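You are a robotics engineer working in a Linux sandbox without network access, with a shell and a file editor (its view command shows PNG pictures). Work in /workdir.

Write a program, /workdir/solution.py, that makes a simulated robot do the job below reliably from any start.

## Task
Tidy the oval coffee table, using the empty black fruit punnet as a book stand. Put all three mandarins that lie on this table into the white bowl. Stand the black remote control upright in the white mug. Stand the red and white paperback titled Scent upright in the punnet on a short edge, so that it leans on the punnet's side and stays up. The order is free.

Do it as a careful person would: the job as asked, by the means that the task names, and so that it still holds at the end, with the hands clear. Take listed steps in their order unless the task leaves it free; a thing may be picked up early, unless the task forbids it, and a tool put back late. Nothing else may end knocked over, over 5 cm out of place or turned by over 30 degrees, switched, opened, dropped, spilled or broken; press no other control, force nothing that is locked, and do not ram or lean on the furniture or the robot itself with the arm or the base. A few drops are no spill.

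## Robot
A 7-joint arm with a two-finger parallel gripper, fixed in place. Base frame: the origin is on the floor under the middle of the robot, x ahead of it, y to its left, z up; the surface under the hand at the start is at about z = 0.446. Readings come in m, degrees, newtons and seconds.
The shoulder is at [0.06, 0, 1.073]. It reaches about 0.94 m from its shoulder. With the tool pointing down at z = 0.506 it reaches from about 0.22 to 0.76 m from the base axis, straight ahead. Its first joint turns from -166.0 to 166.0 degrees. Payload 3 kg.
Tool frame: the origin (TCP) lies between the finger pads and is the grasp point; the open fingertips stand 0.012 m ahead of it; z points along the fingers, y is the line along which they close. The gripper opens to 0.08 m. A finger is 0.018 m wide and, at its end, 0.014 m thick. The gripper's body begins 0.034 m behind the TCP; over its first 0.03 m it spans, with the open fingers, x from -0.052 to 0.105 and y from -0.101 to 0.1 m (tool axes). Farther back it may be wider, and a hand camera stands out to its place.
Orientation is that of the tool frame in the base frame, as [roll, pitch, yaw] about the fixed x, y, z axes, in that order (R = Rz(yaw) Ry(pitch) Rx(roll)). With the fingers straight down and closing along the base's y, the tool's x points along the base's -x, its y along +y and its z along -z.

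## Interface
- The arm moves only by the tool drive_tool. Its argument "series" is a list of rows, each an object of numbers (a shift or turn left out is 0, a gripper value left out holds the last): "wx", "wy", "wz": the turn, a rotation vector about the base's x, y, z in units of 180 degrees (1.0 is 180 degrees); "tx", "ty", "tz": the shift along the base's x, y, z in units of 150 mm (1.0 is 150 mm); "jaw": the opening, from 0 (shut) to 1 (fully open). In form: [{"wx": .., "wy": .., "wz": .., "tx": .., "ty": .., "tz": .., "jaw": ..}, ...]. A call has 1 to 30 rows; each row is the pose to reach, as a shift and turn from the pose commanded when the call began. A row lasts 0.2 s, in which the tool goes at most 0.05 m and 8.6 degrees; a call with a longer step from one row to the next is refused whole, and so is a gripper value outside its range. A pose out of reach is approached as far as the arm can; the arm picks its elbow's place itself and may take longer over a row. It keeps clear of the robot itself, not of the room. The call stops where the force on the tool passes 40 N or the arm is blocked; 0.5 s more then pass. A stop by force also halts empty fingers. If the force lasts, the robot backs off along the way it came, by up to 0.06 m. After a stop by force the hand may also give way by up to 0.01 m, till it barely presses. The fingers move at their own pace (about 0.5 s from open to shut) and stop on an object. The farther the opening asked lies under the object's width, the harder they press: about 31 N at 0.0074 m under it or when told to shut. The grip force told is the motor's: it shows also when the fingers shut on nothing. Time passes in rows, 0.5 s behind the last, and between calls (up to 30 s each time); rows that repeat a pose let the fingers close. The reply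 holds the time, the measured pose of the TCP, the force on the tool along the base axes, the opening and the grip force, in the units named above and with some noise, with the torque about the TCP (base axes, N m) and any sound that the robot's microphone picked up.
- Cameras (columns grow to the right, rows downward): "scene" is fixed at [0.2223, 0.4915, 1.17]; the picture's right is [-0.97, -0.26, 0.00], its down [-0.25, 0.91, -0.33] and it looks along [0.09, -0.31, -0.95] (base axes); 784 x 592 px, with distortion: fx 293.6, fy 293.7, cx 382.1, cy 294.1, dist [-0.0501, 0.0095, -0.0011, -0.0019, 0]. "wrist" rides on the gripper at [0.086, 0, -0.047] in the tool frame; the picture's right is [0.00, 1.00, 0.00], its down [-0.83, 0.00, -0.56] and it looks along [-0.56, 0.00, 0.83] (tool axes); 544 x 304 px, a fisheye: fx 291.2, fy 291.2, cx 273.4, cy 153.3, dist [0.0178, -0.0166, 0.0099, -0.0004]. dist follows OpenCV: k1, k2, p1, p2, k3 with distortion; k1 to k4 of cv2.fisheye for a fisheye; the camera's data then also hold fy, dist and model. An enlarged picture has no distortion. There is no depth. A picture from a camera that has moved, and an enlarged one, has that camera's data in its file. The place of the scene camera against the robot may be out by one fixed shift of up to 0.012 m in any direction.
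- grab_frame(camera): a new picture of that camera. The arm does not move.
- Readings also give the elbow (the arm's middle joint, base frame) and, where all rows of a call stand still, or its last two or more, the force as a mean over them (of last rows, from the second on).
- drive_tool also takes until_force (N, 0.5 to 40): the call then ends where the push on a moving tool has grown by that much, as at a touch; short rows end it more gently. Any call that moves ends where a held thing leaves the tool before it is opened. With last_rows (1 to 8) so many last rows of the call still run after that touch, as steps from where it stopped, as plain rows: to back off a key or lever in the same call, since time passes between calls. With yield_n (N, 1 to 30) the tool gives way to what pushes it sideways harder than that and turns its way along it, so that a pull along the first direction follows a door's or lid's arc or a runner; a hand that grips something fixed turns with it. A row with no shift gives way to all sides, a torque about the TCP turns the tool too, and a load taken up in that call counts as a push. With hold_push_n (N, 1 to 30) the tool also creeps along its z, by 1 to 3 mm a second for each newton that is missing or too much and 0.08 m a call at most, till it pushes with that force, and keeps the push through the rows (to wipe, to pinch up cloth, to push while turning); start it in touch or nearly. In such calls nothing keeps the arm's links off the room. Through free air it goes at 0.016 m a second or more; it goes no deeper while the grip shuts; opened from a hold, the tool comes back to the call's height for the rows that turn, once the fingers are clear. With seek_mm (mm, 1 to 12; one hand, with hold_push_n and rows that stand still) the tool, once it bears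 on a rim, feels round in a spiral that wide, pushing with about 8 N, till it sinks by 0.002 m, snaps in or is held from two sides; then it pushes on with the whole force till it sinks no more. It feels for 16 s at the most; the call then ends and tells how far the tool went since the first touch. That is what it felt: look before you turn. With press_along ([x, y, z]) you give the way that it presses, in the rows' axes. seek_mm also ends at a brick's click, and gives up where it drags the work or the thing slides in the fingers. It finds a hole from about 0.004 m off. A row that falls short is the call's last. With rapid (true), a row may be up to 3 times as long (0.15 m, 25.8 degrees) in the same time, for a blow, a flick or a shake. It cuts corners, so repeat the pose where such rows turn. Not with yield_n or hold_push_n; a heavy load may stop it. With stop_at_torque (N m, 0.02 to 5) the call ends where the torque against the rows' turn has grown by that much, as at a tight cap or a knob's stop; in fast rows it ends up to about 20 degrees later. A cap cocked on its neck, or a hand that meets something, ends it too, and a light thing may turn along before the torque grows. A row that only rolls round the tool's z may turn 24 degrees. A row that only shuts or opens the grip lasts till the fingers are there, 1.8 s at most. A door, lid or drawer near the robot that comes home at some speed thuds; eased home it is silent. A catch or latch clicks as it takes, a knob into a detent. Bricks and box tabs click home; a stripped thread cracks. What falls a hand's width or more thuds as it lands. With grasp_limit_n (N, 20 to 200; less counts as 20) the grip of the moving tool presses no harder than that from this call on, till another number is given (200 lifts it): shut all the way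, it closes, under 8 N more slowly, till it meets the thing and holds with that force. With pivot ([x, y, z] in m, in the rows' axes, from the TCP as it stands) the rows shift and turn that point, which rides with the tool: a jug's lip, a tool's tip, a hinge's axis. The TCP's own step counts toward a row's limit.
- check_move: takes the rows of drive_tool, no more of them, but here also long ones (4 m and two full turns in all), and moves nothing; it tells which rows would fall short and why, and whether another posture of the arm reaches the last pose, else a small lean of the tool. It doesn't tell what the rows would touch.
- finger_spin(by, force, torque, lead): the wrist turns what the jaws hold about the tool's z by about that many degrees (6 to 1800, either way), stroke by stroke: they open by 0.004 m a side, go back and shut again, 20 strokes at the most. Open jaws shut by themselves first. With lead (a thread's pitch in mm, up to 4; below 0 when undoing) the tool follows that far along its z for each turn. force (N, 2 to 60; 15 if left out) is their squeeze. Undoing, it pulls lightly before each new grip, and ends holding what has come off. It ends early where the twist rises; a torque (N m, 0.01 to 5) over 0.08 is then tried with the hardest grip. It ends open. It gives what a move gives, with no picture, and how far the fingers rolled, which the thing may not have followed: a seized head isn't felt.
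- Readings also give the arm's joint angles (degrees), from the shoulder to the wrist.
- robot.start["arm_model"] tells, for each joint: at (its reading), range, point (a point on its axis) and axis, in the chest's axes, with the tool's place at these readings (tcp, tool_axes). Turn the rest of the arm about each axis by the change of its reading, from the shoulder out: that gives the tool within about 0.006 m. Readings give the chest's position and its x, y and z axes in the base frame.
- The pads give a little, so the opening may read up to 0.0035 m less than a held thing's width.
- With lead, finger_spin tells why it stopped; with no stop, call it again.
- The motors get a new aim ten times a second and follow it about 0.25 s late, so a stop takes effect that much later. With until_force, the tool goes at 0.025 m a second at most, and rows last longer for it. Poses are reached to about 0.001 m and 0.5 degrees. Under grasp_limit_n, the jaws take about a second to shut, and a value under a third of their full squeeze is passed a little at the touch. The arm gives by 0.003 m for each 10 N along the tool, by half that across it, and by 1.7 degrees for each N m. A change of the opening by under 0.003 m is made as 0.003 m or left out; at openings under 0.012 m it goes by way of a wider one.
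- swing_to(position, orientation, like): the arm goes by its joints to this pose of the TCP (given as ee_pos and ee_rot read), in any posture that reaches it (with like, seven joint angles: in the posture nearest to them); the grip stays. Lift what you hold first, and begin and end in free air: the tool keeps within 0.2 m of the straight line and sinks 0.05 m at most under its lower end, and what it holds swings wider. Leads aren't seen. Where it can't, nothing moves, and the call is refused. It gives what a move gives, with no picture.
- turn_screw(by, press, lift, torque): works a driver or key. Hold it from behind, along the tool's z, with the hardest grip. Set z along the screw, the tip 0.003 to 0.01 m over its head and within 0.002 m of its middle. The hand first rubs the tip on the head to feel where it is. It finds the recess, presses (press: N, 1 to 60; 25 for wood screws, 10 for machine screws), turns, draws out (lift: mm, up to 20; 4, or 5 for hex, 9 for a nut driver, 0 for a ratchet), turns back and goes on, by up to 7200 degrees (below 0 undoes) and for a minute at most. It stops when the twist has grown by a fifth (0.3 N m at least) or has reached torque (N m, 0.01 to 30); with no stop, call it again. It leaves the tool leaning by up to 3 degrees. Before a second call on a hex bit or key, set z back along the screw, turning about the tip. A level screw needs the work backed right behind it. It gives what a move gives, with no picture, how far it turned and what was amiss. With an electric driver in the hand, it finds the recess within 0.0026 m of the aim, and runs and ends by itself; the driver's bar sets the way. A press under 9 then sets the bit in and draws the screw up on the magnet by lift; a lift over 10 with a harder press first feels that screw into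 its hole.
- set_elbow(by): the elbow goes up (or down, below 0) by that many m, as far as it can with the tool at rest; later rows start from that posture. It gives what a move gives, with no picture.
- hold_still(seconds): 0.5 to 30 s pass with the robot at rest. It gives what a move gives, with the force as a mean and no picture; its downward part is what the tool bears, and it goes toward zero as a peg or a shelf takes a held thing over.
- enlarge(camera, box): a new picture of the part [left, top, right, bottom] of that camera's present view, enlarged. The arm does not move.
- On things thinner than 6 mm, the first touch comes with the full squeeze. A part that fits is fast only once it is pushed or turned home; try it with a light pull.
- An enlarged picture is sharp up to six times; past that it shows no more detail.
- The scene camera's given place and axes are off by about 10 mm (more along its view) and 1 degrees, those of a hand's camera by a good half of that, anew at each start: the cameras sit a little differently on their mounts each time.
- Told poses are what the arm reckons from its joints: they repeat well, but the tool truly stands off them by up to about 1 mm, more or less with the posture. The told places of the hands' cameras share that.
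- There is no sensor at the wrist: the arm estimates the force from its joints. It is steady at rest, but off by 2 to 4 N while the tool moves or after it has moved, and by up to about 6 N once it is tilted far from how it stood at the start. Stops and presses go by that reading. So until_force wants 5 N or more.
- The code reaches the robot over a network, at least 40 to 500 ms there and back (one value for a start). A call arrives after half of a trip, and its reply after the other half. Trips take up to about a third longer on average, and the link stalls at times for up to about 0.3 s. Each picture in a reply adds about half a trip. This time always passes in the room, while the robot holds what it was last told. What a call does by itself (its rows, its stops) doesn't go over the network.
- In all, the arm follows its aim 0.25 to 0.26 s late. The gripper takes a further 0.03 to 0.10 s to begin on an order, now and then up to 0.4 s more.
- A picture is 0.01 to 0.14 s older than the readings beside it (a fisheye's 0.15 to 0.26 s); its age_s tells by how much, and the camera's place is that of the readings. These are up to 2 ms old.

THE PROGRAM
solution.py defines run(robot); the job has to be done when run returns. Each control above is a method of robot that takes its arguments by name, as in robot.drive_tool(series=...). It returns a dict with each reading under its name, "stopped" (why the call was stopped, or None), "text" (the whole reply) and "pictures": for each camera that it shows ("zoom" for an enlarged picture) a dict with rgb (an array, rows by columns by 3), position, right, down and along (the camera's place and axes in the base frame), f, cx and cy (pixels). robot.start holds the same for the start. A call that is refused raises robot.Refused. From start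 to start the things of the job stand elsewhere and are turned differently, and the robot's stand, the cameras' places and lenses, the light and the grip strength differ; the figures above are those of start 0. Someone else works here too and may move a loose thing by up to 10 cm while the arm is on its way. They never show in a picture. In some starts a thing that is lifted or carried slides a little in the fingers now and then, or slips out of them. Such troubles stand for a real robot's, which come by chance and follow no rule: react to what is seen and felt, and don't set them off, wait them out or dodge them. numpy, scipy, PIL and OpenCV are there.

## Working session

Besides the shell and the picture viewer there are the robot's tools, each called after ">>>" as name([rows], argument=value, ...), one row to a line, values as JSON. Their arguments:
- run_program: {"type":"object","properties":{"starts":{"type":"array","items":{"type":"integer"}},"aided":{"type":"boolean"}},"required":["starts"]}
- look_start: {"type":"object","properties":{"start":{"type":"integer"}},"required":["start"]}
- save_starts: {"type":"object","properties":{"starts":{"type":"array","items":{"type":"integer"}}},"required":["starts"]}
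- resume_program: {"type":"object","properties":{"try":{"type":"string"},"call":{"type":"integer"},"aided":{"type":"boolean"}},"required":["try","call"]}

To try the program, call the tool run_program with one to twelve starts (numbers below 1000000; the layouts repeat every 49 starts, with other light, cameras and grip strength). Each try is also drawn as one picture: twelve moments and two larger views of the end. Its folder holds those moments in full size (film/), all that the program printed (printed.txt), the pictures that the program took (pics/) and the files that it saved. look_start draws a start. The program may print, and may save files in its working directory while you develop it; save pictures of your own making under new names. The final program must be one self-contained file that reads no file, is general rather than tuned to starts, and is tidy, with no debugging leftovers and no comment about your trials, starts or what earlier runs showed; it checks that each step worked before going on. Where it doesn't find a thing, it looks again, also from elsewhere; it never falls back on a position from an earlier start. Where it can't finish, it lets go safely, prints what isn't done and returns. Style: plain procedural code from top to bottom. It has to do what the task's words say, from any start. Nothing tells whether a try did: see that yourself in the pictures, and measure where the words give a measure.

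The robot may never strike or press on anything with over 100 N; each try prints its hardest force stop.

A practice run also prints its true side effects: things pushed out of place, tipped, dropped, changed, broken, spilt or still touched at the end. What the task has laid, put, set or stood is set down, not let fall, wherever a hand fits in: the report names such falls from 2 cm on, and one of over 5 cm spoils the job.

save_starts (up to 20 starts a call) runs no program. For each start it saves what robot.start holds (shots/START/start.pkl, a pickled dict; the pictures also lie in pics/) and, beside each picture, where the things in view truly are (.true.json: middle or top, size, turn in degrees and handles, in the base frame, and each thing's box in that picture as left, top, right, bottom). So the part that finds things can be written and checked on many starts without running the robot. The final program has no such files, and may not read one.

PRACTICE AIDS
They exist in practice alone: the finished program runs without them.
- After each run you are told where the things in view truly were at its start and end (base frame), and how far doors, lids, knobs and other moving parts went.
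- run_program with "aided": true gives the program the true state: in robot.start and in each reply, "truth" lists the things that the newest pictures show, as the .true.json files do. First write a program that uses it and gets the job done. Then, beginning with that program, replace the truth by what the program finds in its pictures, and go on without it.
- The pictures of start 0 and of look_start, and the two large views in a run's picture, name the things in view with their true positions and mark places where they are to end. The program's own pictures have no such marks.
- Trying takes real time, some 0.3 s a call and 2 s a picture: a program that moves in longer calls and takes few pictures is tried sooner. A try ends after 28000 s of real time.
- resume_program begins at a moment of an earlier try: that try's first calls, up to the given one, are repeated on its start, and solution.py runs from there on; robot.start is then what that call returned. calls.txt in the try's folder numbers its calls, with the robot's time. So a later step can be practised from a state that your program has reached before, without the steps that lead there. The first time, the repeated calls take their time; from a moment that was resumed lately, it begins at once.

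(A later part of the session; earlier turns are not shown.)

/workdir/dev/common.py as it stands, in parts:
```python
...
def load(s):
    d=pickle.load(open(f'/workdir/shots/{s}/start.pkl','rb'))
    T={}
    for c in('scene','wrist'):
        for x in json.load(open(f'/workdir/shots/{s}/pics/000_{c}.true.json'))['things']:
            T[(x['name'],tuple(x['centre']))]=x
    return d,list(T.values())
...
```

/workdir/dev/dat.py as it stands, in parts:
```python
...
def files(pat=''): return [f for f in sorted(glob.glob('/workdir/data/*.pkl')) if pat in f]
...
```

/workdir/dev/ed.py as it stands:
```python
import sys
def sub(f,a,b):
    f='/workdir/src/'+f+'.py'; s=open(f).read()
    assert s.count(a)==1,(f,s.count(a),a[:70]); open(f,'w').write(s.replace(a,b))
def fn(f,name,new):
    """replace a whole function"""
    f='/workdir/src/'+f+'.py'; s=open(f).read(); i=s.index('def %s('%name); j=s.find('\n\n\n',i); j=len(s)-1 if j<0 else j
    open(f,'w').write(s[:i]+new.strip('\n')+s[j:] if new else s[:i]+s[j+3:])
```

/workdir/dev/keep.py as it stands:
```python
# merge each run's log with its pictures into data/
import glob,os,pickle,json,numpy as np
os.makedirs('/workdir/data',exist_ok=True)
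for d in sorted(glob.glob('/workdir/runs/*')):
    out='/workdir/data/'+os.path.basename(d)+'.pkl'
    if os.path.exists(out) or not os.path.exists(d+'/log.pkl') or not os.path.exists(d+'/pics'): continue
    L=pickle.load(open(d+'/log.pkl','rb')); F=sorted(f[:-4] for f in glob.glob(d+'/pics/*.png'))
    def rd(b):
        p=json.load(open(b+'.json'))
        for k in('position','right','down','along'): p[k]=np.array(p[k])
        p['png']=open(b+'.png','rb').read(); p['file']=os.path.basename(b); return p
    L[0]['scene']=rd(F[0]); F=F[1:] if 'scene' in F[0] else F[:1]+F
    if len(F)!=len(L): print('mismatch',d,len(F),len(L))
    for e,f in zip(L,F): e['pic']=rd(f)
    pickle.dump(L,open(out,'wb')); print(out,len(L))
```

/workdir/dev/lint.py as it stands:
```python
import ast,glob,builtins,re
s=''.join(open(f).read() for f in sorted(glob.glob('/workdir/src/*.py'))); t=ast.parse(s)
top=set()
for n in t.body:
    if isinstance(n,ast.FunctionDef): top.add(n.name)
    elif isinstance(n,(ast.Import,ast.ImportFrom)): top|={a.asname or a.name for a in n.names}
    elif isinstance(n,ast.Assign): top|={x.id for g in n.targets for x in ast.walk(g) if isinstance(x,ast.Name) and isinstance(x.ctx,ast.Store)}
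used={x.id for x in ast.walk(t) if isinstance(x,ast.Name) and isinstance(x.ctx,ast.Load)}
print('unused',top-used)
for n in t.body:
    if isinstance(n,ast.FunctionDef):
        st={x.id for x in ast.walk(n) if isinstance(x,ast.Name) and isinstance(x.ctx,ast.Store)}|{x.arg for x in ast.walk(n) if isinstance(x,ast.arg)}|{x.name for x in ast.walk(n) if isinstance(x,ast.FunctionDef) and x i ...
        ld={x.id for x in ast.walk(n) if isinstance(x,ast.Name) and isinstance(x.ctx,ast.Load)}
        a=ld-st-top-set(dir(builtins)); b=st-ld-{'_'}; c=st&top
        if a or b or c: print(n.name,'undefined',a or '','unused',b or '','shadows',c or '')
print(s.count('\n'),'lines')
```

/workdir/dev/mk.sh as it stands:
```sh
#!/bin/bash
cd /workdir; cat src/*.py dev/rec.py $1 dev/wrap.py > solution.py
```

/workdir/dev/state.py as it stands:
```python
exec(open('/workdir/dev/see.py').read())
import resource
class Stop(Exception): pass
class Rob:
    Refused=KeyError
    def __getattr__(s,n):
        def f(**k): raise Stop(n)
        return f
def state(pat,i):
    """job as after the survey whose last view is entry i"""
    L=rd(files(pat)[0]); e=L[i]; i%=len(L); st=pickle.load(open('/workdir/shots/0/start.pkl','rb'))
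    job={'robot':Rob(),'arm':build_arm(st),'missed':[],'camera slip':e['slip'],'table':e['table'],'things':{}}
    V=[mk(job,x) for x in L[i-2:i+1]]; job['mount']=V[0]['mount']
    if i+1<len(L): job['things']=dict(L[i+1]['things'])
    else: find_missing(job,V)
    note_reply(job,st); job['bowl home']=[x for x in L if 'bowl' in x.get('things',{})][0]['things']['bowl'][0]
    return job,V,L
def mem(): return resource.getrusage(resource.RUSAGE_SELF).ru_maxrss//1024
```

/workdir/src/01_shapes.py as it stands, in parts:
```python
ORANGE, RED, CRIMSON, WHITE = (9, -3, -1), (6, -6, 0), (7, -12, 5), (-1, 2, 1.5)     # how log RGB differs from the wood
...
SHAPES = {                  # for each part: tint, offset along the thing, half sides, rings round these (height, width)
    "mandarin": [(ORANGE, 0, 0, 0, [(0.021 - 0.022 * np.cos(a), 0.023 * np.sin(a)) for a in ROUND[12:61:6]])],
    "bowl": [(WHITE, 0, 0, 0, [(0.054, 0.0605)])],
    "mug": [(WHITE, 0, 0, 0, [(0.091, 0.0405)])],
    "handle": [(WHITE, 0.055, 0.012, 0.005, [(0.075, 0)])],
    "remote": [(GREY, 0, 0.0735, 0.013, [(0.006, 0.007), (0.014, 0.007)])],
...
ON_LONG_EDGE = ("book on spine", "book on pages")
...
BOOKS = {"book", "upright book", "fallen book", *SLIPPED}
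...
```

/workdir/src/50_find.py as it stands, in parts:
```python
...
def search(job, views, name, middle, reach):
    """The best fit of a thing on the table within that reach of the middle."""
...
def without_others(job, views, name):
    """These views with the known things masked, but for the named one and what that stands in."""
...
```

View /tmp/a.png

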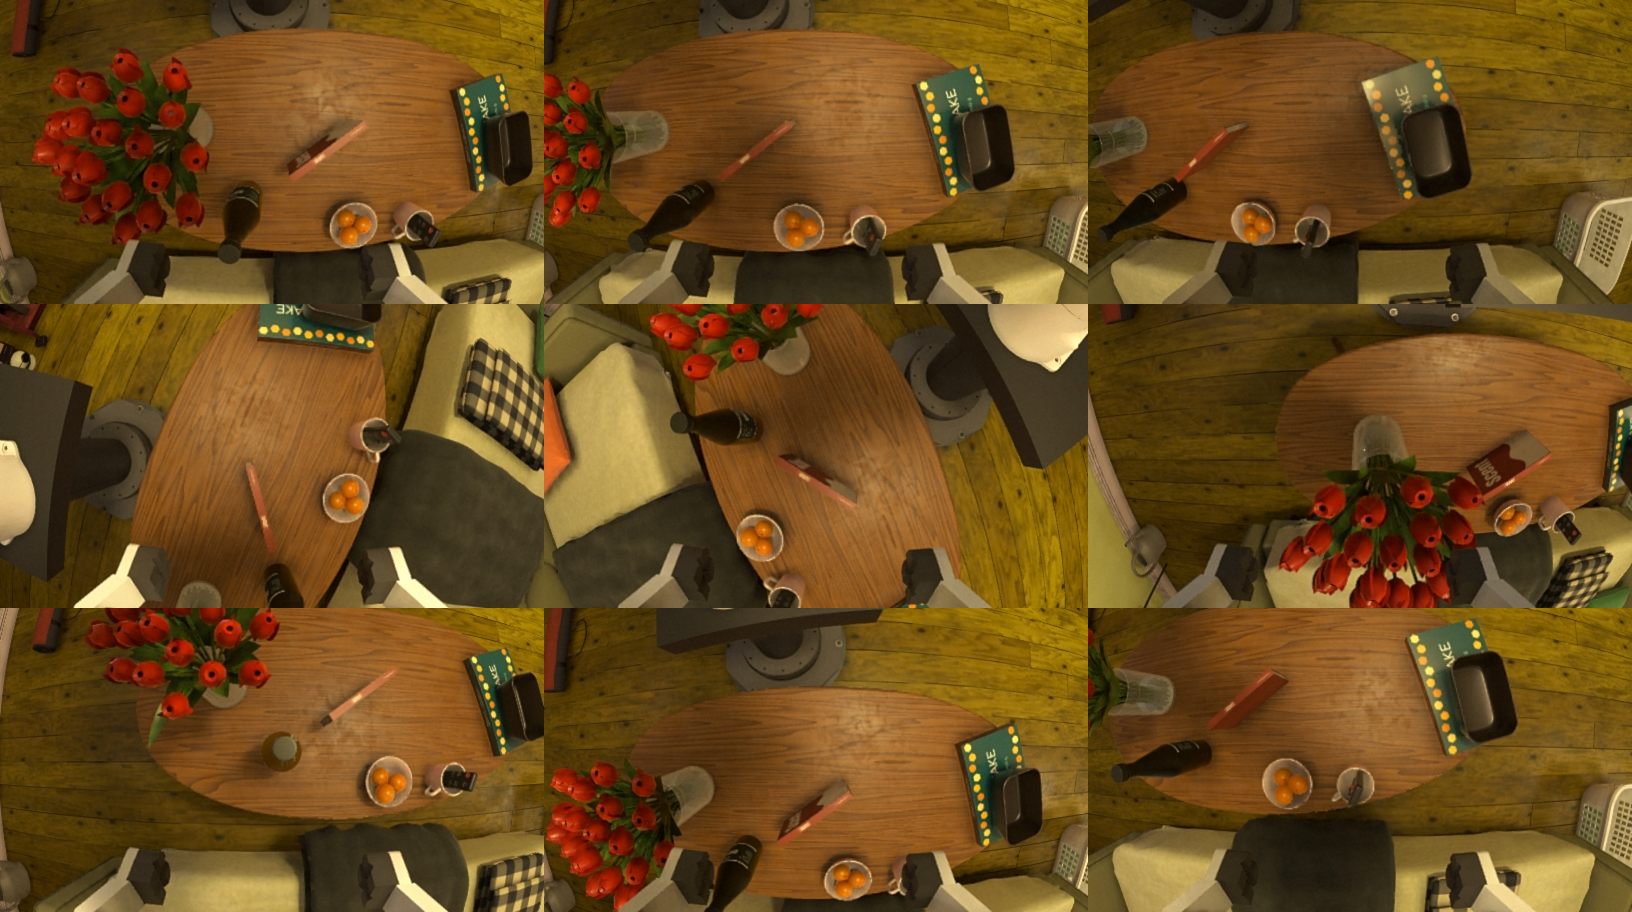

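```bash
cd /workdir; cat > /tmp/fp.py <<'EOF'
exec(open('/workdir/dev/state.py').read())
for f in files():
    r=os.path.basename(f)
    if r<'027' or r[:3] in ('035','036','041','042'): continue
    L=pickle.load(open(f,'rb')); seen=set()
    for i in range(3,len(L)):
        if all(e['tag']=='over' for e in L[i-2:i+1]) and L[i-3]['tag']!='over':
            b=[x for e in L[i-2:i+1] for x in e['truth'] if x['name']=='paperback']
            if not b: continue
            t=b[0]['tilt']; z=b[0]['centre'][2]-L[i]['table']['place'][2]
            key=(t//5,round(z,2))
            if key in seen or (t<3 or z>0.13) and r[:10]!='034_start4': continue
            seen.add(key)
            job,V,_=state(r,i)
            for n in BOOKS: job['things'].pop(n,None)
            W=without_others(job,V,'book on pages')
            print(r,i,t,round(z,3),[round(float(search(job,W,n,job['table']['place'],0.62)[0]),2) for n in ON_LONG_EDGE],flush=True)
EOF
timeout 550 python /tmp/fp.py
```

```text
028_start24.pkl 56 90 0.094 [0.32, 0.3]
029_start31.pkl 46 164 0.029 [0.22, 0.35]
030_start31.pkl 3 164 0.029 [0.3, 0.41]
030_start31.pkl 14 180 0.007 [0.3, 0.29]
031_start31.pkl 3 180 0.007 [0.29, 0.32]
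032_start31.pkl 12 180 0.007 [0.24, 0.32]
033_start24.pkl 3 90 0.094 [0.29, 0.29]
034_start4.pkl 14 0 0.008 [0.22, 0.37]
034_start4.pkl 61 81 0.139 [0.23, 0.36]
034_start40.pkl 13 0 0.008 [0.25, 0.43]
034_start40.pkl 55 81 0.139 [0.39, 0.34]
034_start41.pkl 16 0 0.007 [0.23, 0.44]
034_start41.pkl 69 99 0.139 [0.28, 0.46]
034_start47.pkl 14 0 0.008 [0.23, 0.29]
034_start47.pkl 75 100 0.139 [0.25, 0.34]
039_start1828.pkl 3 90 0.064 [0.91, 0.51]
040_start1828.pkl 3 90 0.064 [0.92, 0.45]
```

```bash
cd /workdir; sed -i 's/for e,f in zip(L,F): /for e,f in zip(L,F[-len(L):]): /' dev/keep.py; rm data/041* data/042*; python dev/keep.py >/dev/null; cat > /tmp/fp2.py <<'EOF'
exec(open('/workdir/dev/state.py').read())
n='book on pages'
for r,i in (('042',12),('042',15),('042',18),('030_start31',3),('034_start41',69),('034_start40',13),('039',4)):
    job,V,_=state(r,i)
    for m in BOOKS: job['things'].pop(m,None)
    W=without_others(job,V,n); out=[]
    for sh in ([(CRIMSON, 0, 0.0925, 0.0075, [(0.01, 0), (0.128, 0)])],[(CRIMSON, 0, 0.0925, 0.0075, [(0.128, 0)])],[(2*np.array(CRIMSON), 0, 0.0925, 0.0075, [(0.01, 0), (0.128, 0)])]):
        SHAPES[n]=sh; s=search(job,W,n,job['table']['place'],0.62); out.append('%.2f %s'%(s[0],s[1][:2]))
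    print(r,i,out,flush=True)
EOF
timeout 550 python /tmp/fp2.py
```

```text
042 12 ['0.54 [0.517 0.068]', '0.65 [0.516 0.07 ]', '0.66 [0.517 0.067]']
042 15 ['0.54 [0.516 0.069]', '0.63 [0.516 0.069]', '0.65 [0.516 0.069]']
042 18 ['0.53 [0.517 0.067]', '0.63 [0.516 0.068]', '0.67 [0.517 0.067]']
030_start31 3 ['0.41 [0.238 0.459]', '0.37 [0.244 0.44 ]', '0.48 [0.238 0.459]']
034_start41 69 ['0.46 [0.504 0.624]', '0.45 [0.506 0.624]', '0.60 [0.504 0.624]']
034_start40 13 ['0.43 [0.508 0.185]', '0.37 [0.455 0.241]', '0.52 [0.508 0.186]']
039 4 ['0.36 [0.574 0.625]', '0.45 [0.574 0.62 ]', '0.48 [0.574 0.627]']
```

```bash
cd /workdir/dev && python - <<'EOF'
from ed import sub, fn
sub("01_shapes","[(0.01, 0), (0.128, 0)]","[(0.128, 0)]")
sub("01_shapes","""(0.009, range(0, 180, 6), 0.55)}""","""(0.007, range(0, 180, 5), 0.52)}""")
EOF
cd /workdir; python dev/mkres.py 042_start1828 440
```

```text
(no output)
```

>>> resume_program(try="042_start1828", call=440, aided=true)

```text
start 1828: the program ran to its end; ended at 931 s after 49 calls; force stops 0; side effects: none; picture: runs/043_start1828/film.png
truly, at the start (base frame, m): mandarin middle [0.508, 0.072, 0.464], turned -163.0 degrees; rice bowl middle [0.717, 0.128, 0.472], turned -88.0 degrees; mandarin middle [0.685, -0.005, 0.464], turned -23.0 degrees; television remote middle [0.579, 0.309, 0.452], turned -83.0 degrees; mug middle [0.738, 0.276, 0.49], turned -60.0 degrees; paperback middle [0.336, 0.022, 0.452], turned 100.0 degrees; fruit punnet middle [0.569, 0.579, 0.53], turned -171.0 degrees; mandarin middle [0.361, 0.211, 0.464], turned -112.0 degrees; tied tulip bunch middle [0.461, -0.245, 0.66], turned 173.0 degrees; bottle cap middle [0.62, -0.121, 0.752], turned -37.0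 degrees; wine bottle middle [0.62, -0.121, 0.6], turned -37.0 degrees; flower vase middle [0.439, -0.235, 0.541], turned 173.0 degrees
truly, at the end (base frame, m): mandarin middle [0.724, 0.152, 0.483], turned 157.0 degrees; rice bowl middle [0.717, 0.128, 0.472], turned -88.0 degrees; mandarin middle [0.705, 0.115, 0.47], turned -106.0 degrees; television remote middle [0.732, 0.29, 0.531], turned -30.0 degrees; mug middle [0.738, 0.276, 0.49], turned -60.0 degrees; paperback middle [0.587, 0.527, 0.583], turned -80.0 degrees; fruit punnet middle [0.569, 0.577, 0.53], turned -171.0 degrees; mandarin middle [0.743, 0.115, 0.492], turned -15.0 degrees; bottle cap middle [0.62, -0.121, 0.752], turned -37.0 degrees; tied tulip bunch middle [0.461, -0.245, 0.66], turned 173.0 degrees
truly, parts that move: remote power button slides from 0 (shut) to 2 (open) mm: -0 at the start, -0 to -0 on the way, -0 at the end; remote volume up button slides from 0 (shut) to 2 (open) mm: -0 at the start, -0 to -0 on the way, -0 at the end; remote mute button slides from 0 (shut) to 2 (open) mm: -0 at the start, -0 to -0 on the way, -0 at the end; remote volume down button slides from 0 (shut) to 2 (open) mm: -0 at the start, -0 to -0 on the way, -0 at the end; remote channel up button slides from 0 (shut) to 2 (open) mm: -0 at the start, -0 to -0 on the way, -0 at the end; remote channel down button slides from 0 (shut) to 2 (open) mm: -0 at the start, -0 to -0 on the way, -0 at the end
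book [] cpu 12
```

```bash
cd /workdir; python dev/lint.py; bash dev/mk.sh
```

```text
unused {'run'}
1886 lines
```

>>> run_program(starts=[2079,2130,2183,2235,2286,2337,2387,2437,2488,2538,2591,2641], aided=true)

```text
start 2079: the program ran to its end; ended at 591 s after 315 calls; force stops 0; side effects: none; picture: runs/044_start2079/film.png
truly, at the start (base frame, m): mandarin middle [0.592, 0.25, 0.478], turned -83.0 degrees; rice bowl middle [0.594, 0.524, 0.486], turned -50.0 degrees; mandarin middle [0.666, 0.316, 0.478], turned 154.0 degrees; television remote middle [0.456, 0.458, 0.467], turned 68.0 degrees; mug middle [0.489, 0.678, 0.504], turned -72.0 degrees; paperback middle [0.418, 0.261, 0.466], turned 43.0 degrees; fruit punnet middle [0.166, 0.681, 0.544], turned -114.0 degrees; mandarin middle [0.288, 0.526, 0.478], turned -63.0 degrees; cake box middle [0.16, 0.644, 0.479], turned -109.0 degrees
truly, at the end (base frame, m): mandarin middle [0.614, 0.514, 0.491], turned 33.0 degrees; rice bowl middle [0.589, 0.521, 0.486], turned -45.0 degrees; mandarin middle [0.572, 0.519, 0.484], turned -167.0 degrees; television remote middle [0.472, 0.68, 0.546], turned -45.0 degrees; mug middle [0.489, 0.678, 0.504], turned -72.0 degrees; paperback middle [0.218, 0.659, 0.598], turned 156.0 degrees; fruit punnet middle [0.17, 0.68, 0.544], turned -114.0 degrees; mandarin middle [0.593, 0.549, 0.508], turned -135.0 degrees; bottle cap middle [0.786, 0.35, 0.767], turned 21.0 degrees; tied tulip bunch middle [0.805, 0.15, 0.675], turned -129.0 degrees
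truly, parts that move: remote mute button slides from 0 (shut) to 2 (open) mm: -0 at the start, -0 to -0 on the way, -0 at the end; remote power button slides from 0 (shut) to 2 (open) mm: -0 at the start, -0 to -0 on the way, -0 at the end; remote channel up button slides from 0 (shut) to 2 (open) mm: -0 at the start, -0 to -0 on the way, -0 at the end; remote volume up button slides from 0 (shut) to 2 (open) mm: -0 at the start, -0 to -0 on the way, -0 at the end; remote channel down button slides from 0 (shut) to 2 (open) mm: -0 at the start, -0 to -0 on the way, -0 at the end; remote volume down button slides from 0 (shut) to 2 (open) mm: -0 at the start, -0 to -0 on the way, -0 at the end
pull mand mand mand retu remo book book The job is done. cpu 82

start 2130: the program ran to its end; ended at 529 s after 296 calls; force stops 0; side effects: none; picture: runs/044_start2130/film.png
truly, at the start (base frame, m): mandarin middle [0.587, 0.238, 0.474], turned 109.0 degrees; rice bowl middle [0.765, 0.259, 0.482], turned 34.0 degrees; mandarin middle [0.665, 0.166, 0.474], turned 50.0 degrees; television remote middle [0.436, 0.286, 0.463], turned -13.0 degrees; mug middle [0.626, 0.456, 0.501], turned -45.0 degrees; paperback middle [0.524, 0.1, 0.462], turned 144.0 degrees; fruit punnet middle [0.265, 0.555, 0.54], turned -124.0 degrees; mandarin middle [0.373, 0.033, 0.474], turned 53.0 degrees; cake box middle [0.252, 0.52, 0.475], turned -120.0 degrees
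truly, at the end (base frame, m): mandarin middle [0.761, 0.25, 0.481], turned 118.0 degrees; rice bowl middle [0.769, 0.264, 0.482], turned 35.0 degrees; mandarin middle [0.785, 0.285, 0.491], turned 109.0 degrees; television remote middle [0.615, 0.468, 0.542], turned 15.0 degrees; mug middle [0.626, 0.456, 0.501], turned -45.0 degrees; paperback middle [0.314, 0.527, 0.594], turned 146.0 degrees; fruit punnet middle [0.268, 0.554, 0.54], turned -124.0 degrees; mandarin middle [0.744, 0.282, 0.509], turned 145.0 degrees; bottle cap middle [0.812, 0.115, 0.763], turned 10.0 degrees; tied tulip bunch middle [0.794, -0.086, 0.671], turned -140.0 degrees
truly, parts that move: remote mute button slides from 0 (shut) to 2 (open) mm: -0 at the start, -0 to -0 on the way, -0 at the end; remote channel up button slides from 0 (shut) to 2 (open) mm: -0 at the start, -0 to -0 on the way, -0 at the end; remote power button slides from 0 (shut) to 2 (open) mm: -0 at the start, -0 to -0 on the way, -0 at the end; remote volume up button slides from 0 (shut) to 2 (open) mm: -0 at the start, -0 to -0 on the way, -0 at the end; remote channel down button slides from 0 (shut) to 2 (open) mm: -0 at the start, -0 to -0 on the way, -0 at the end; remote volume down button slides from 0 (shut) to 2 (open) mm: -0 at the start, -0 to -0 on the way, -0 at the end
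pull mand mand mand retu remo book book The job is done. cpu 84

start 2183: the simulator could not run this start; take another

start 2235: the program ran to its end; ended at 503 s after 298 calls; force stops 0; side effects: none; picture: runs/044_start2235/film.png
truly, at the start (base frame, m): mandarin middle [0.51, 0.136, 0.469], turned 32.0 degrees; rice bowl middle [0.78, 0.025, 0.477], turned -41.0 degrees; mandarin middle [0.631, 0.194, 0.469], turned -99.0 degrees; television remote middle [0.422, 0.357, 0.457], turned 92.0 degrees; mug middle [0.6, 0.301, 0.495], turned 91.0 degrees; paperback middle [0.358, 0.092, 0.457], turned -14.0 degrees; fruit punnet middle [0.59, 0.567, 0.535], turned -169.0 degrees; mandarin middle [0.354, 0.23, 0.469], turned -137.0 degrees; remote volume down button middle [0.419, 0.346, 0.468], slid to -0.0 (shut 0.0, open 0.002); remote volume up button middle [0.395, 0.345, 0.468], slid to -0.0 (shut 0.0, open 0.002); remote power button middle [0.359, 0.344, 0.468], slid to -0.0 (shut 0.0, open 0.002); remote channel down button middle [0.418, 0.368, 0.468], slid to -0.0 (shut 0.0, open 0.002); remote channel up button middle [0.394, 0.367, 0.468], slid to -0.0 (shut 0.0, open 0.002); remote mute button middle [0.358, 0.366, 0.468], slid to -0.0 (shut 0.0, open 0.002); bottle cap middle [0.669, -0.131, 0.757], turned -34.0 degrees
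truly, at the end (base frame, m): mandarin middle [0.79, 0.032, 0.483], turned -72.0 degrees; rice bowl middle [0.766, 0.029, 0.477], turned -38.0 degrees; mandarin middle [0.748, 0.026, 0.475], turned 174.0 degrees; television remote middle [0.597, 0.287, 0.537], turned -120.0 degrees; mug middle [0.6, 0.301, 0.495], turned 91.0 degrees; paperback middle [0.602, 0.511, 0.588], turned 100.0 degrees; fruit punnet middle [0.591, 0.563, 0.535], turned -170.0 degrees; mandarin middle [0.759, 0.058, 0.499], turned -128.0 degrees; bottle cap middle [0.669, -0.131, 0.757], turned -34.0 degrees; tied tulip bunch middle [0.516, -0.261, 0.666], turned 176.0 degrees
truly, parts that move: remote volume down button slides from 0 (shut) to 2 (open) mm: -0 at the start, -0 to -0 on the way, -0 at the end; remote volume up button slides from 0 (shut) to 2 (open) mm: -0 at the start, -0 to -0 on the way, -0 at the end; remote power button slides from 0 (shut) to 2 (open) mm: -0 at the start, -0 to -0 on the way, -0 at the end; remote channel down button slides from 0 (shut) to 2 (open) mm: -0 at the start, -0 to -0 on the way, -0 at the end; remote channel up button slides from 0 (shut) to 2 (open) mm: -0 at the start, -0 to -0 on the way, -0 at the end; remote mute button slides from 0 (shut) to 2 (open) mm: -0 at the start, -0 to -0 on the way, -0 at the end
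pull mand mand mand remo book book book The job is done. cpu 99

start 2286: the program ran to its end; ended at 488 s after 293 calls; force stops 0; side effects: none; picture: runs/044_start2286/film.png
truly, at the start (base frame, m): mandarin middle [0.729, 0.055, 0.46], turned 145.0 degrees; rice bowl middle [0.776, 0.317, 0.468], turned -152.0 degrees; mandarin middle [0.679, 0.181, 0.46], turned -45.0 degrees; television remote middle [0.504, 0.283, 0.448], turned 100.0 degrees; mug middle [0.579, 0.469, 0.486], turned -41.0 degrees; paperback middle [0.473, 0.015, 0.448], turned 113.0 degrees; fruit punnet middle [0.28, 0.539, 0.526], turned -124.0 degrees; mandarin middle [0.594, 0.174, 0.46], turned 150.0 degrees; bottle cap middle [0.831, 0.104, 0.748], turned 11.0 degrees; remote volume down button middle [0.502, 0.272, 0.459], slid to -0.0 (shut 0.0, open 0.002); remote volume up button middle [0.479, 0.267, 0.459], slid to -0.0 (shut 0.0, open 0.002); remote power button middle [0.443, 0.261, 0.459], slid to -0.0 (shut 0.0, open 0.002); remote channel down button middle [0.499, 0.293, 0.459], slid to -0.0 (shut 0.0, open 0.002); remote channel up button middle [0.475, 0.289, 0.459], slid to -0.0 (shut 0.0, open 0.002); tied tulip bunch middle [0.815, -0.097, 0.657], turned -139.0 degrees; remote mute button middle [0.439, 0.283, 0.459], slid to -0.0 (shut 0.0, open 0.002)
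truly, at the end (base frame, m): mandarin middle [0.743, 0.328, 0.491], turned 67.0 degrees; rice bowl middle [0.771, 0.316, 0.468], turned -152.0 degrees; mandarin middle [0.763, 0.3, 0.466], turned -93.0 degrees; television remote middle [0.567, 0.481, 0.528], turned 15.0 degrees; mug middle [0.579, 0.469, 0.486], turned -41.0 degrees; paperback middle [0.329, 0.512, 0.579], turned 147.0 degrees; fruit punnet middle [0.282, 0.538, 0.526], turned -123.0 degrees; mandarin middle [0.781, 0.339, 0.474], turned 168.0 degrees; bottle cap middle [0.831, 0.104, 0.748], turned 11.0 degrees; tied tulip bunch middle [0.815, -0.097, 0.657], turned -139.0 degrees
truly, parts that move: remote volume down button slides from 0 (shut) to 2 (open) mm: -0 at the start, -0 to -0 on the way, -0 at the end; remote volume up button slides from 0 (shut) to 2 (open) mm: -0 at the start, -0 to -0 on the way, -0 at the end; remote power button slides from 0 (shut) to 2 (open) mm: -0 at the start, -0 to -0 on the way, -0 at the end; remote channel down button slides from 0 (shut) to 2 (open) mm: -0 at the start, -0 to -0 on the way, -0 at the end; remote channel up button slides from 0 (shut) to 2 (open) mm: -0 at the start, -0 to -0 on the way, -0 at the end; remote mute button slides from 0 (shut) to 2 (open) mm: -0 at the start, -0 to -0 on the way, -0 at the end
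pull mand mand mand retu remo book book The job is done. cpu 84

start 2337: the program ran to its end; ended at 616 s after 392 calls; force stops 0; side effects: none; picture: runs/044_start2337/film.png
truly, at the start (base frame, m): mandarin middle [0.563, 0.294, 0.475], turned -178.0 degrees; rice bowl middle [0.718, 0.382, 0.483], turned 69.0 degrees; mandarin middle [0.46, 0.048, 0.475], turned 134.0 degrees; television remote middle [0.383, 0.443, 0.463], turned 67.0 degrees; mug middle [0.573, 0.526, 0.501], turned -41.0 degrees; paperback middle [0.355, 0.154, 0.463], turned -138.0 degrees; fruit punnet middle [0.193, 0.644, 0.541], turned -123.0 degrees; mandarin middle [0.266, 0.362, 0.475], turned 36.0 degrees; remote power button middle [0.32, 0.457, 0.474], slid to -0.0 (shut 0.0, open 0.002); remote volume up button middle [0.353, 0.443, 0.474], slid to -0.0 (shut 0.0, open 0.002); remote volume down button middle [0.375, 0.434, 0.474], slid to -0.0 (shut 0.0, open 0.002); remote mute button middle [0.328, 0.478, 0.474], slid to -0.0 (shut 0.0, open 0.002); remote channel up button middle [0.361, 0.464, 0.474], slid to -0.0 (shut 0.0, open 0.002); remote channel down button middle [0.383, 0.455, 0.474], slid to -0.0 (shut 0.0, open 0.002); cake box middle [0.18, 0.608, 0.476], turned -119.0 degrees
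truly, at the end (base frame, m): mandarin middle [0.7, 0.369, 0.481], turned -156.0 degrees; rice bowl middle [0.715, 0.379, 0.483], turned 68.0 degrees; mandarin middle [0.73, 0.398, 0.489], turned 100.0 degrees; television remote middle [0.562, 0.537, 0.542], turned -15.0 degrees; mug middle [0.573, 0.526, 0.501], turned -42.0 degrees; paperback middle [0.147, 0.676, 0.594], turned 147.0 degrees; fruit punnet middle [0.19, 0.646, 0.541], turned -123.0 degrees; mandarin middle [0.691, 0.399, 0.51], turned 42.0 degrees
truly, parts that move: remote power button slides from 0 (shut) to 2 (open) mm: -0 at the start, -0 to -0 on the way, -0 at the end; remote volume up button slides from 0 (shut) to 2 (open) mm: -0 at the start, -0 to -0 on the way, -0 at the end; remote volume down button slides from 0 (shut) to 2 (open) mm: -0 at the start, -0 to -0 on the way, -0 at the end; remote mute button slides from 0 (shut) to 2 (open) mm: -0 at the start, -0 to -0 on the way, -0 at the end; remote channel up button slides from 0 (shut) to 2 (open) mm: -0 at the start, -0 to -0 on the way, -0 at the end; remote channel down button slides from 0 (shut) to 2 (open) mm: -0 at the start, -0 to -0 on the way, -0 at the end
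pull mand mand mand retu remo book book book The job is done. cpu 107

start 2387: the program ran to its end; ended at 579 s after 310 calls; force stops 0; side effects: none; picture: runs/044_start2387/film.png
truly, at the start (base frame, m): mandarin middle [0.381, 0.274, 0.475], turned 143.0 degrees; rice bowl middle [0.749, 0.302, 0.483], turned 126.0 degrees; mandarin middle [0.653, 0.171, 0.475], turned -128.0 degrees; television remote middle [0.504, 0.336, 0.463], turned -133.0 degrees; mug middle [0.561, 0.499, 0.501], turned -169.0 degrees; paperback middle [0.508, -0.02, 0.463], turned -148.0 degrees; fruit punnet middle [0.242, 0.535, 0.541], turned -120.0 degrees; mandarin middle [0.523, 0.162, 0.475], turned 155.0 degrees; remote channel down button middle [0.499, 0.325, 0.474], slid to -0.0 (shut 0.0, open 0.002); remote volume down button middle [0.514, 0.341, 0.474], slid to -0.0 (shut 0.0, open 0.002); remote channel up button middle [0.517, 0.309, 0.474], slid to -0.0 (shut 0.0, open 0.002); remote volume up button middle [0.532, 0.325, 0.474], slid to -0.0 (shut 0.0, open 0.002); cake box middle [0.232, 0.499, 0.476], turned -116.0 degrees; remote mute button middle [0.543, 0.285, 0.474], slid to -0.0 (shut 0.0, open 0.002); remote power button middle [0.558, 0.301, 0.474], slid to -0.0 (shut 0.0, open 0.002)
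truly, at the end (base frame, m): mandarin middle [0.712, 0.299, 0.51], turned 171.0 degrees; rice bowl middle [0.742, 0.301, 0.483], turned 129.0 degrees; mandarin middle [0.741, 0.283, 0.481], turned -113.0 degrees; television remote middle [0.575, 0.504, 0.542], turned 15.0 degrees; mug middle [0.561, 0.499, 0.501], turned -169.0 degrees; paperback middle [0.197, 0.567, 0.594], turned 149.0 degrees; fruit punnet middle [0.241, 0.536, 0.541], turned -121.0 degrees; mandarin middle [0.742, 0.325, 0.489], turned 148.0 degrees; bottle cap middle [0.818, 0.133, 0.763], turned 14.0 degrees; tied tulip bunch middle [0.814, -0.068, 0.671], turned -136.0 degrees
truly, parts that move: remote channel down button slides from 0 (shut) to 2 (open) mm: -0 at the start, -0 to -0 on the way, -0 at the end; remote volume down button slides from 0 (shut) to 2 (open) mm: -0 at the start, -0 to -0 on the way, -0 at the end; remote channel up button slides from 0 (shut) to 2 (open) mm: -0 at the start, -0 to -0 on the way, -0 at the end; remote volume up button slides from 0 (shut) to 2 (open) mm: -0 at the start, -0 to -0 on the way, -0 at the end; remote mute button slides from 0 (shut) to 2 (open) mm: -0 at the start, -0 to -0 on the way, -0 at the end; remote power button slides from 0 (shut) to 2 (open) mm: -0 at the start, -0 to -0 on the way, -0 at the end
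pull mand mand mand retu remo book book The job is done. cpu 81

start 2437: the program ran to its end; ended at 583 s after 313 calls; force stops 0; side effects: none; picture: runs/044_start2437/film.png
truly, at the start (base frame, m): mandarin middle [0.384, 0.436, 0.477], turned 140.0 degrees; rice bowl middle [0.639, 0.409, 0.485], turned 148.0 degrees; mandarin middle [0.59, 0.253, 0.477], turned 48.0 degrees; television remote middle [0.214, 0.409, 0.465], turned -22.0 degrees; mug middle [0.34, 0.544, 0.503], turned -130.0 degrees; paperback middle [0.416, 0.221, 0.465], turned -5.0 degrees; fruit punnet middle [0.135, 0.672, 0.543], turned -119.0 degrees; mandarin middle [0.252, 0.26, 0.477], turned 123.0 degrees; remote volume down button middle [0.205, 0.417, 0.476], slid to -0.0 (shut 0.0, open 0.002); remote channel down button middle [0.225, 0.409, 0.476], slid to -0.0 (shut 0.0, open 0.002); remote volume up button middle [0.214, 0.439, 0.476], slid to -0.0 (shut 0.0, open 0.002); remote channel up button middle [0.234, 0.431, 0.476], slid to -0.0 (shut 0.0, open 0.002); remote power button middle [0.228, 0.472, 0.476], slid to -0.0 (shut 0.0, open 0.002); remote mute button middle [0.248, 0.464, 0.476], slid to -0.0 (shut 0.0, open 0.002)
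truly, at the end (base frame, m): mandarin middle [0.66, 0.424, 0.494], turned 86.0 degrees; rice bowl middle [0.638, 0.409, 0.485], turned 147.0 degrees; mandarin middle [0.626, 0.398, 0.483], turned 165.0 degrees; television remote middle [0.348, 0.556, 0.544], turned 45.0 degrees; mug middle [0.34, 0.544, 0.503], turned -130.0 degrees; paperback middle [0.087, 0.7, 0.596], turned -29.0 degrees; fruit punnet middle [0.132, 0.673, 0.543], turned -119.0 degrees; mandarin middle [0.619, 0.432, 0.512], turned 5.0 degrees; bottle cap middle [0.721, 0.284, 0.765], turned 16.0 degrees; tied tulip bunch middle [0.722, 0.083, 0.673], turned -134.0 degrees
truly, parts that move: remote volume down button slides from 0 (shut) to 2 (open) mm: -0 at the start, -0 to -0 on the way, -0 at the end; remote channel down button slides from 0 (shut) to 2 (open) mm: -0 at the start, -0 to -0 on the way, -0 at the end; remote volume up button slides from 0 (shut) to 2 (open) mm: -0 at the start, -0 to -0 on the way, -0 at the end; remote channel up button slides from 0 (shut) to 2 (open) mm: -0 at the start, -0 to -0 on the way, -0 at the end; remote power button slides from 0 (shut) to 2 (open) mm: -0 at the start, -0 to -0 on the way, -0 at the end; remote mute button slides from 0 (shut) to 2 (open) mm: -0 at the start, -0 to -0 on the way, -0 at the end
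mand mand mand mand remo remo book book The job is done. cpu 83

start 2488: the program ran to its end; ended at 619 s after 362 calls; force stops 0; side effects: mandarin was let fall 2 cm into its place; picture: runs/044_start2488/film.png
truly, at the start (base frame, m): mandarin middle [0.421, 0.217, 0.475], turned -94.0 degrees; rice bowl middle [0.733, 0.418, 0.483], turned -128.0 degrees; mandarin middle [0.701, 0.261, 0.475], turned 149.0 degrees; television remote middle [0.438, 0.387, 0.464], turned 126.0 degrees; mug middle [0.643, 0.526, 0.501], turned 40.0 degrees; paperback middle [0.518, 0.087, 0.463], turned -150.0 degrees; fruit punnet middle [0.261, 0.628, 0.541], turned -121.0 degrees; mandarin middle [0.476, 0.296, 0.475], turned 54.0 degrees; tied tulip bunch middle [0.823, 0.016, 0.672], turned -137.0 degrees; bottle cap middle [0.83, 0.217, 0.764], turned 13.0 degrees
truly, at the end (base frame, m): mandarin middle [0.708, 0.391, 0.502], turned -91.0 degrees; rice bowl middle [0.73, 0.413, 0.483], turned -135.0 degrees; mandarin middle [0.719, 0.429, 0.482], turned 104.0 degrees; television remote middle [0.633, 0.52, 0.543], turned -15.0 degrees; mug middle [0.643, 0.526, 0.501], turned 40.0 degrees; paperback middle [0.214, 0.658, 0.595], turned 149.0 degrees; fruit punnet middle [0.259, 0.63, 0.541], turned -121.0 degrees; mandarin middle [0.748, 0.399, 0.487], turned -172.0 degrees
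truly, parts that move: remote mute button slides from 0 (shut) to 2 (open) mm: -0 at the start, -0 to -0 on the way, -0 at the end; remote volume down button slides from 0 (shut) to 2 (open) mm: -0 at the start, -0 to -0 on the way, -0 at the end; remote channel down button slides from 0 (shut) to 2 (open) mm: -0 at the start, -0 to -0 on the way, -0 at the end; remote volume up button slides from 0 (shut) to 2 (open) mm: -0 at the start, -0 to -0 on the way, -0 at the end; remote channel up button slides from 0 (shut) to 2 (open) mm: -0 at the start, -0 to -0 on the way, -0 at the end; remote power button slides from 0 (shut) to 2 (open) mm: -0 at the start, -0 to -0 on the way, -0 at the end
pull mand mand mand mand retu remo remo book book remo The job is done. cpu 96

start 2538: the program ran to its end; ended at 542 s after 300 calls; force stops 0; side effects: none; picture: runs/044_start2538/film.png
truly, at the start (base frame, m): mandarin middle [0.633, -0.185, 0.47], turned -127.0 degrees; rice bowl middle [0.774, -0.252, 0.478], turned 14.0 degrees; mandarin middle [0.63, -0.337, 0.47], turned -25.0 degrees; television remote middle [0.596, -0.045, 0.458], turned -130.0 degrees; mug middle [0.795, -0.098, 0.496], turned 106.0 degrees; paperback middle [0.428, -0.278, 0.458], turned 84.0 degrees; fruit punnet middle [0.647, 0.298, 0.536], turned -168.0 degrees; mandarin middle [0.389, -0.019, 0.47], turned 53.0 degrees; tied tulip bunch middle [0.592, -0.532, 0.666], turned 177.0 degrees; flower vase middle [0.569, -0.523, 0.547], turned 177.0 degrees; bottle cap middle [0.742, -0.398, 0.758], turned -33.0 degrees
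truly, at the end (base frame, m): mandarin middle [0.765, -0.267, 0.476], turned -96.0 degrees; rice bowl middle [0.77, -0.252, 0.478], turned 10.0 degrees; mandarin middle [0.785, -0.229, 0.488], turned -60.0 degrees; television remote middle [0.801, -0.111, 0.537], turned -75.0 degrees; mug middle [0.795, -0.098, 0.496], turned 106.0 degrees; paperback middle [0.661, 0.244, 0.589], turned 102.0 degrees; fruit punnet middle [0.647, 0.295, 0.536], turned -168.0 degrees; mandarin middle [0.744, -0.238, 0.503], turned 142.0 degrees; bottle cap middle [0.742, -0.398, 0.758], turned -33.0 degrees; tied tulip bunch middle [0.592, -0.532, 0.666], turned 177.0 degrees
truly, parts that move: remote volume down button slides from 0 (shut) to 2 (open) mm: -0 at the start, -0 to -0 on the way, -0 at the end; remote volume up button slides from 0 (shut) to 2 (open) mm: -0 at the start, -0 to -0 on the way, -0 at the end; remote power button slides from 0 (shut) to 2 (open) mm: -0 at the start, -0 to -0 on the way, -0 at the end; remote channel down button slides from 0 (shut) to 2 (open) mm: -0 at the start, -0 to -0 on the way, -0 at the end; remote channel up button slides from 0 (shut) to 2 (open) mm: -0 at the start, -0 to -0 on the way, -0 at the end; remote mute button slides from 0 (shut) to 2 (open) mm: -0 at the start, -0 to -0 on the way, -0 at the end
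pull mand mand mand retu remo book book The job is done. cpu 81

start 2591: the program ran to its end; ended at 692 s after 354 calls; force stops 0; side effects: none; picture: runs/044_start2591/film.png
truly, at the start (base frame, m): mandarin middle [0.433, 0.245, 0.476], turned -122.0 degrees; rice bowl middle [0.76, 0.378, 0.484], turned 81.0 degrees; mandarin middle [0.511, 0.281, 0.476], turned 111.0 degrees; television remote middle [0.481, 0.457, 0.464], turned 139.0 degrees; mug middle [0.637, 0.521, 0.502], turned 51.0 degrees; paperback middle [0.605, 0.147, 0.464], turned -68.0 degrees; fruit punnet middle [0.306, 0.631, 0.542], turned -126.0 degrees; mandarin middle [0.347, 0.376, 0.476], turned 15.0 degrees; cake box middle [0.292, 0.596, 0.477], turned -122.0 degrees
truly, at the end (base frame, m): mandarin middle [0.774, 0.35, 0.491], turned -71.0 degrees; rice bowl middle [0.761, 0.372, 0.484], turned 79.0 degrees; mandarin middle [0.745, 0.382, 0.482], turned 153.0 degrees; television remote middle [0.628, 0.512, 0.544], turned -15.0 degrees; mug middle [0.637, 0.521, 0.502], turned 51.0 degrees; paperback middle [0.262, 0.664, 0.595], turned -36.0 degrees; fruit punnet middle [0.304, 0.633, 0.542], turned -126.0 degrees; mandarin middle [0.784, 0.392, 0.498], turned -30.0 degrees; bottle cap middle [0.839, 0.174, 0.764], turned 9.0 degrees; tied tulip bunch middle [0.815, -0.026, 0.673], turned -141.0 degrees
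truly, parts that move: remote volume up button slides from 0 (shut) to 2 (open) mm: -0 at the start, -0 to -0 on the way, -0 at the end; remote volume down button slides from 0 (shut) to 2 (open) mm: -0 at the start, -0 to -0 on the way, -0 at the end; remote power button slides from 0 (shut) to 2 (open) mm: -0 at the start, -0 to -0 on the way, -0 at the end; remote channel up button slides from 0 (shut) to 2 (open) mm: -0 at the start, -0 to -0 on the way, -0 at the end; remote channel down button slides from 0 (shut) to 2 (open) mm: -0 at the start, -0 to -0 on the way, -0 at the end; remote mute button slides from 0 (shut) to 2 (open) mm: -0 at the start, -0 to -0 on the way, -0 at the end
pull pull mand mand mand retu remo book book The job is done. cpu 94

start 2641: the program ran to its end; ended at 545 s after 308 calls; force stops 0; side effects: none; picture: runs/044_start2641/film.png
truly, at the start (base frame, m): mandarin middle [0.543, 0.441, 0.462], turned 73.0 degrees; rice bowl middle [0.719, 0.405, 0.47], turned -112.0 degrees; mandarin middle [0.575, 0.312, 0.462], turned 57.0 degrees; television remote middle [0.432, 0.314, 0.451], turned -117.0 degrees; mug middle [0.597, 0.543, 0.488], turned -70.0 degrees; paperback middle [0.502, 0.077, 0.45], turned 161.0 degrees; fruit punnet middle [0.29, 0.602, 0.528], turned -123.0 degrees; mandarin middle [0.302, 0.254, 0.462], turned 56.0 degrees; bottle cap middle [0.847, 0.174, 0.751], turned 12.0 degrees; tied tulip bunch middle [0.833, -0.027, 0.659], turned -138.0 degrees; remote mute button middle [0.484, 0.275, 0.462], slid to -0.0 (shut 0.0, open 0.002); remote power button middle [0.494, 0.295, 0.462], slid to -0.0 (shut 0.0, open 0.002); wine bottle middle [0.847, 0.174, 0.599], turned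 12.0 degrees; remote channel up button middle [0.452, 0.292, 0.462], slid to -0.0 (shut 0.0, open 0.002); remote volume up button middle [0.462, 0.311, 0.462], slid to -0.0 (shut 0.0, open 0.002); remote channel down button middle [0.431, 0.303, 0.462], slid to -0.0 (shut 0.0, open 0.002)
truly, at the end (base frame, m): mandarin middle [0.735, 0.392, 0.481], turned -12.0 degrees; rice bowl middle [0.713, 0.405, 0.47], turned -105.0 degrees; mandarin middle [0.696, 0.403, 0.469], turned 86.0 degrees; television remote middle [0.593, 0.556, 0.53], turned -15.0 degrees; mug middle [0.597, 0.543, 0.488], turned -70.0 degrees; paperback middle [0.243, 0.634, 0.582], turned 148.0 degrees; fruit punnet middle [0.287, 0.605, 0.528], turned -122.0 degrees; mandarin middle [0.721, 0.433, 0.487], turned -178.0 degrees; bottle cap middle [0.847, 0.174, 0.751], turned 12.0 degrees; tied tulip bunch middle [0.833, -0.027, 0.659], turned -138.0 degrees
truly, parts that move: remote mute button slides from 0 (shut) to 2 (open) mm: -0 at the start, -0 to -0 on the way, -0 at the end; remote power button slides from 0 (shut) to 2 (open) mm: -0 at the start, -0 to -0 on the way, -0 at the end; remote channel up button slides from 0 (shut) to 2 (open) mm: -0 at the start, -0 to -0 on the way, -0 at the end; remote volume up button slides from 0 (shut) to 2 (open) mm: -0 at the start, -0 to -0 on the way, -0 at the end; remote channel down button slides from 0 (shut) to 2 (open) mm: -0 at the start, -0 to -0 on the way, -0 at the end; remote volume down button slides from 0 (shut) to 2 (open) mm: -0 at the start, -0 to -0 on the way, -0 at the end
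pull mand mand mand retu remo book book The job is done. cpu 86
```

```bash
cd /workdir; python dev/keep.py >/dev/null; for r in runs/044_*; do echo "== $r"; grep -h "False\|None\|REFUSED\|STOP" $r/log.txt | grep -v " 5.5 \[.*changed by" | sed 's/ F \[.*\] o / o /; s/q \[[^]]*\]//' | cut -c1-150 | head -24; done
```

```text
== runs/044_start2079
  = find mug views [38] False 0.06  
   #206 REFUSED swing_to {'position': [0.444, 0.7, 0.746], 'like': [47.365, 72.828, 24.954, 56.874, -36.082, 47.55, -40.5], 'orientation': [-170.558, 
   #209 REFUSED swing_to {'position': [0.452, 0.71, 0.789], 'like': [32.486, 74.135, 38.376, 63.121, 13.027, 39.019, 7.856], 'orientation': [134.783, 
   #223 drive 410.5 10 8 [0.4786, 0.6876, 0.606] o 0.0437   STOP stopped in row 10: the force on the tool changed by as much as was asked; the command
  = find punnet views [50] False 0.15  
== runs/044_start2130
   #48 drive 103.8 6 8 [0.7155, 0.238, 0.5177] o 0.0239   STOP stopped in row 6: the force on the tool changed by as much as was asked; the commanded 
  = find mug views [38] False 0.25  
   #267 REFUSED swing_to {'position': [0.396, 0.324, 0.775], 'like': [55.431, 25.136, -2.754, 139.128, 80.688, 5.695, -55.413], 'orientation': [169.63
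== runs/044_start2235
  = find mug views [34] False 0.19  
== runs/044_start2286
  ~ bowl pull_ways None
  = find mug views [38] False 0.07  
   #273 drive 465.5 10 8 [0.2819, 0.4816, 0.6628] o 0.0161   STOP stopped in row 10: the force on the tool changed by as much as was asked; the comman
== runs/044_start2337
  = find mug views [38] False 0.06  
  = find mandarin 3 views [42, 43, 44] False 0.46  
  = find mandarin 3 views [45, 46, 47] False 0.47  
   #261 drive 419.9 30 16 [0.3491, 0.16, 0.473] o 0.0699   STOP stopped in row 19: the force on the tool changed by as much as was asked; the commande
  = find mandarin 3 views [52, 53, 54] False 0.46  
  = find mandarin 3 views [55, 56, 57] False 0.48  
  = find book views [61] False 0.06  
  = find mandarin 3 views [63, 64, 65] False 0.46  
  = find mandarin 3 views [72, 73, 74] False 0.45  
  = find mandarin 3 views [75, 76, 77] False 0.47  
== runs/044_start2387
  = still bowl False
  = find mug views [40] False 0.16  
== runs/044_start2437
  = find mandarin 3 views [11] False 0.06  
   #126 drive 241.6 5  [0.2518, 0.2603, 0.5386] o 0.0168   STOP stopped in row 4: the held thing left the tool; the commanded pose is now the measured
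   #182 drive 338.1 5  [0.2297, 0.451, 0.5243] o 0.0   STOP stopped in row 5: the held thing left the tool; the commanded pose is now the measured one
  = find mug views [39] False 0.06  
  = find punnet views [51] False 0.44  
== runs/044_start2488
   #140 swing 253.3 0  [0.5324, 0.2826, 0.5803] o 0.0182   STOP the held thing left the tool; the commanded pose is now the measured one
  ~ bowl bowl_ways None
   #215 drive 372.4 5  [0.4006, 0.361, 0.5318] o 0.0   STOP stopped in row 5: the held thing left the tool; the commanded pose is now the measured one
   #238 drive 407.2 5  [0.3958, 0.3635, 0.5316] o 0.0018   STOP stopped in row 5: the held thing left the tool; the commanded pose is now the measured
  = find mug views [60] False 0.08  
== runs/044_start2538
  = find mug views [38] False 0.06  
== runs/044_start2591
  ~ bowl pull_ways None
  = still bowl False
  = still bowl False
  = find mug views [44] False 0.06  
   #314 REFUSED swing_to {'position': [0.52, 0.29, 0.702], 'like': [25.571, 43.087, 11.014, 119.192, 87.254, 7.083, -78.016], 'orientation': [162.404,
  = find punnet views [56] False 0.24  
== runs/044_start2641
  = find mug views [38] False 0.06  
   #266 REFUSED swing_to {'position': [0.477, 0.296, 0.686], 'like': [29.418, 42.629, 8.975, 123.161, 82.558, 10.811, -77.971], 'orientation': [162.12
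  = find punnet views [50] False 0.32  
```

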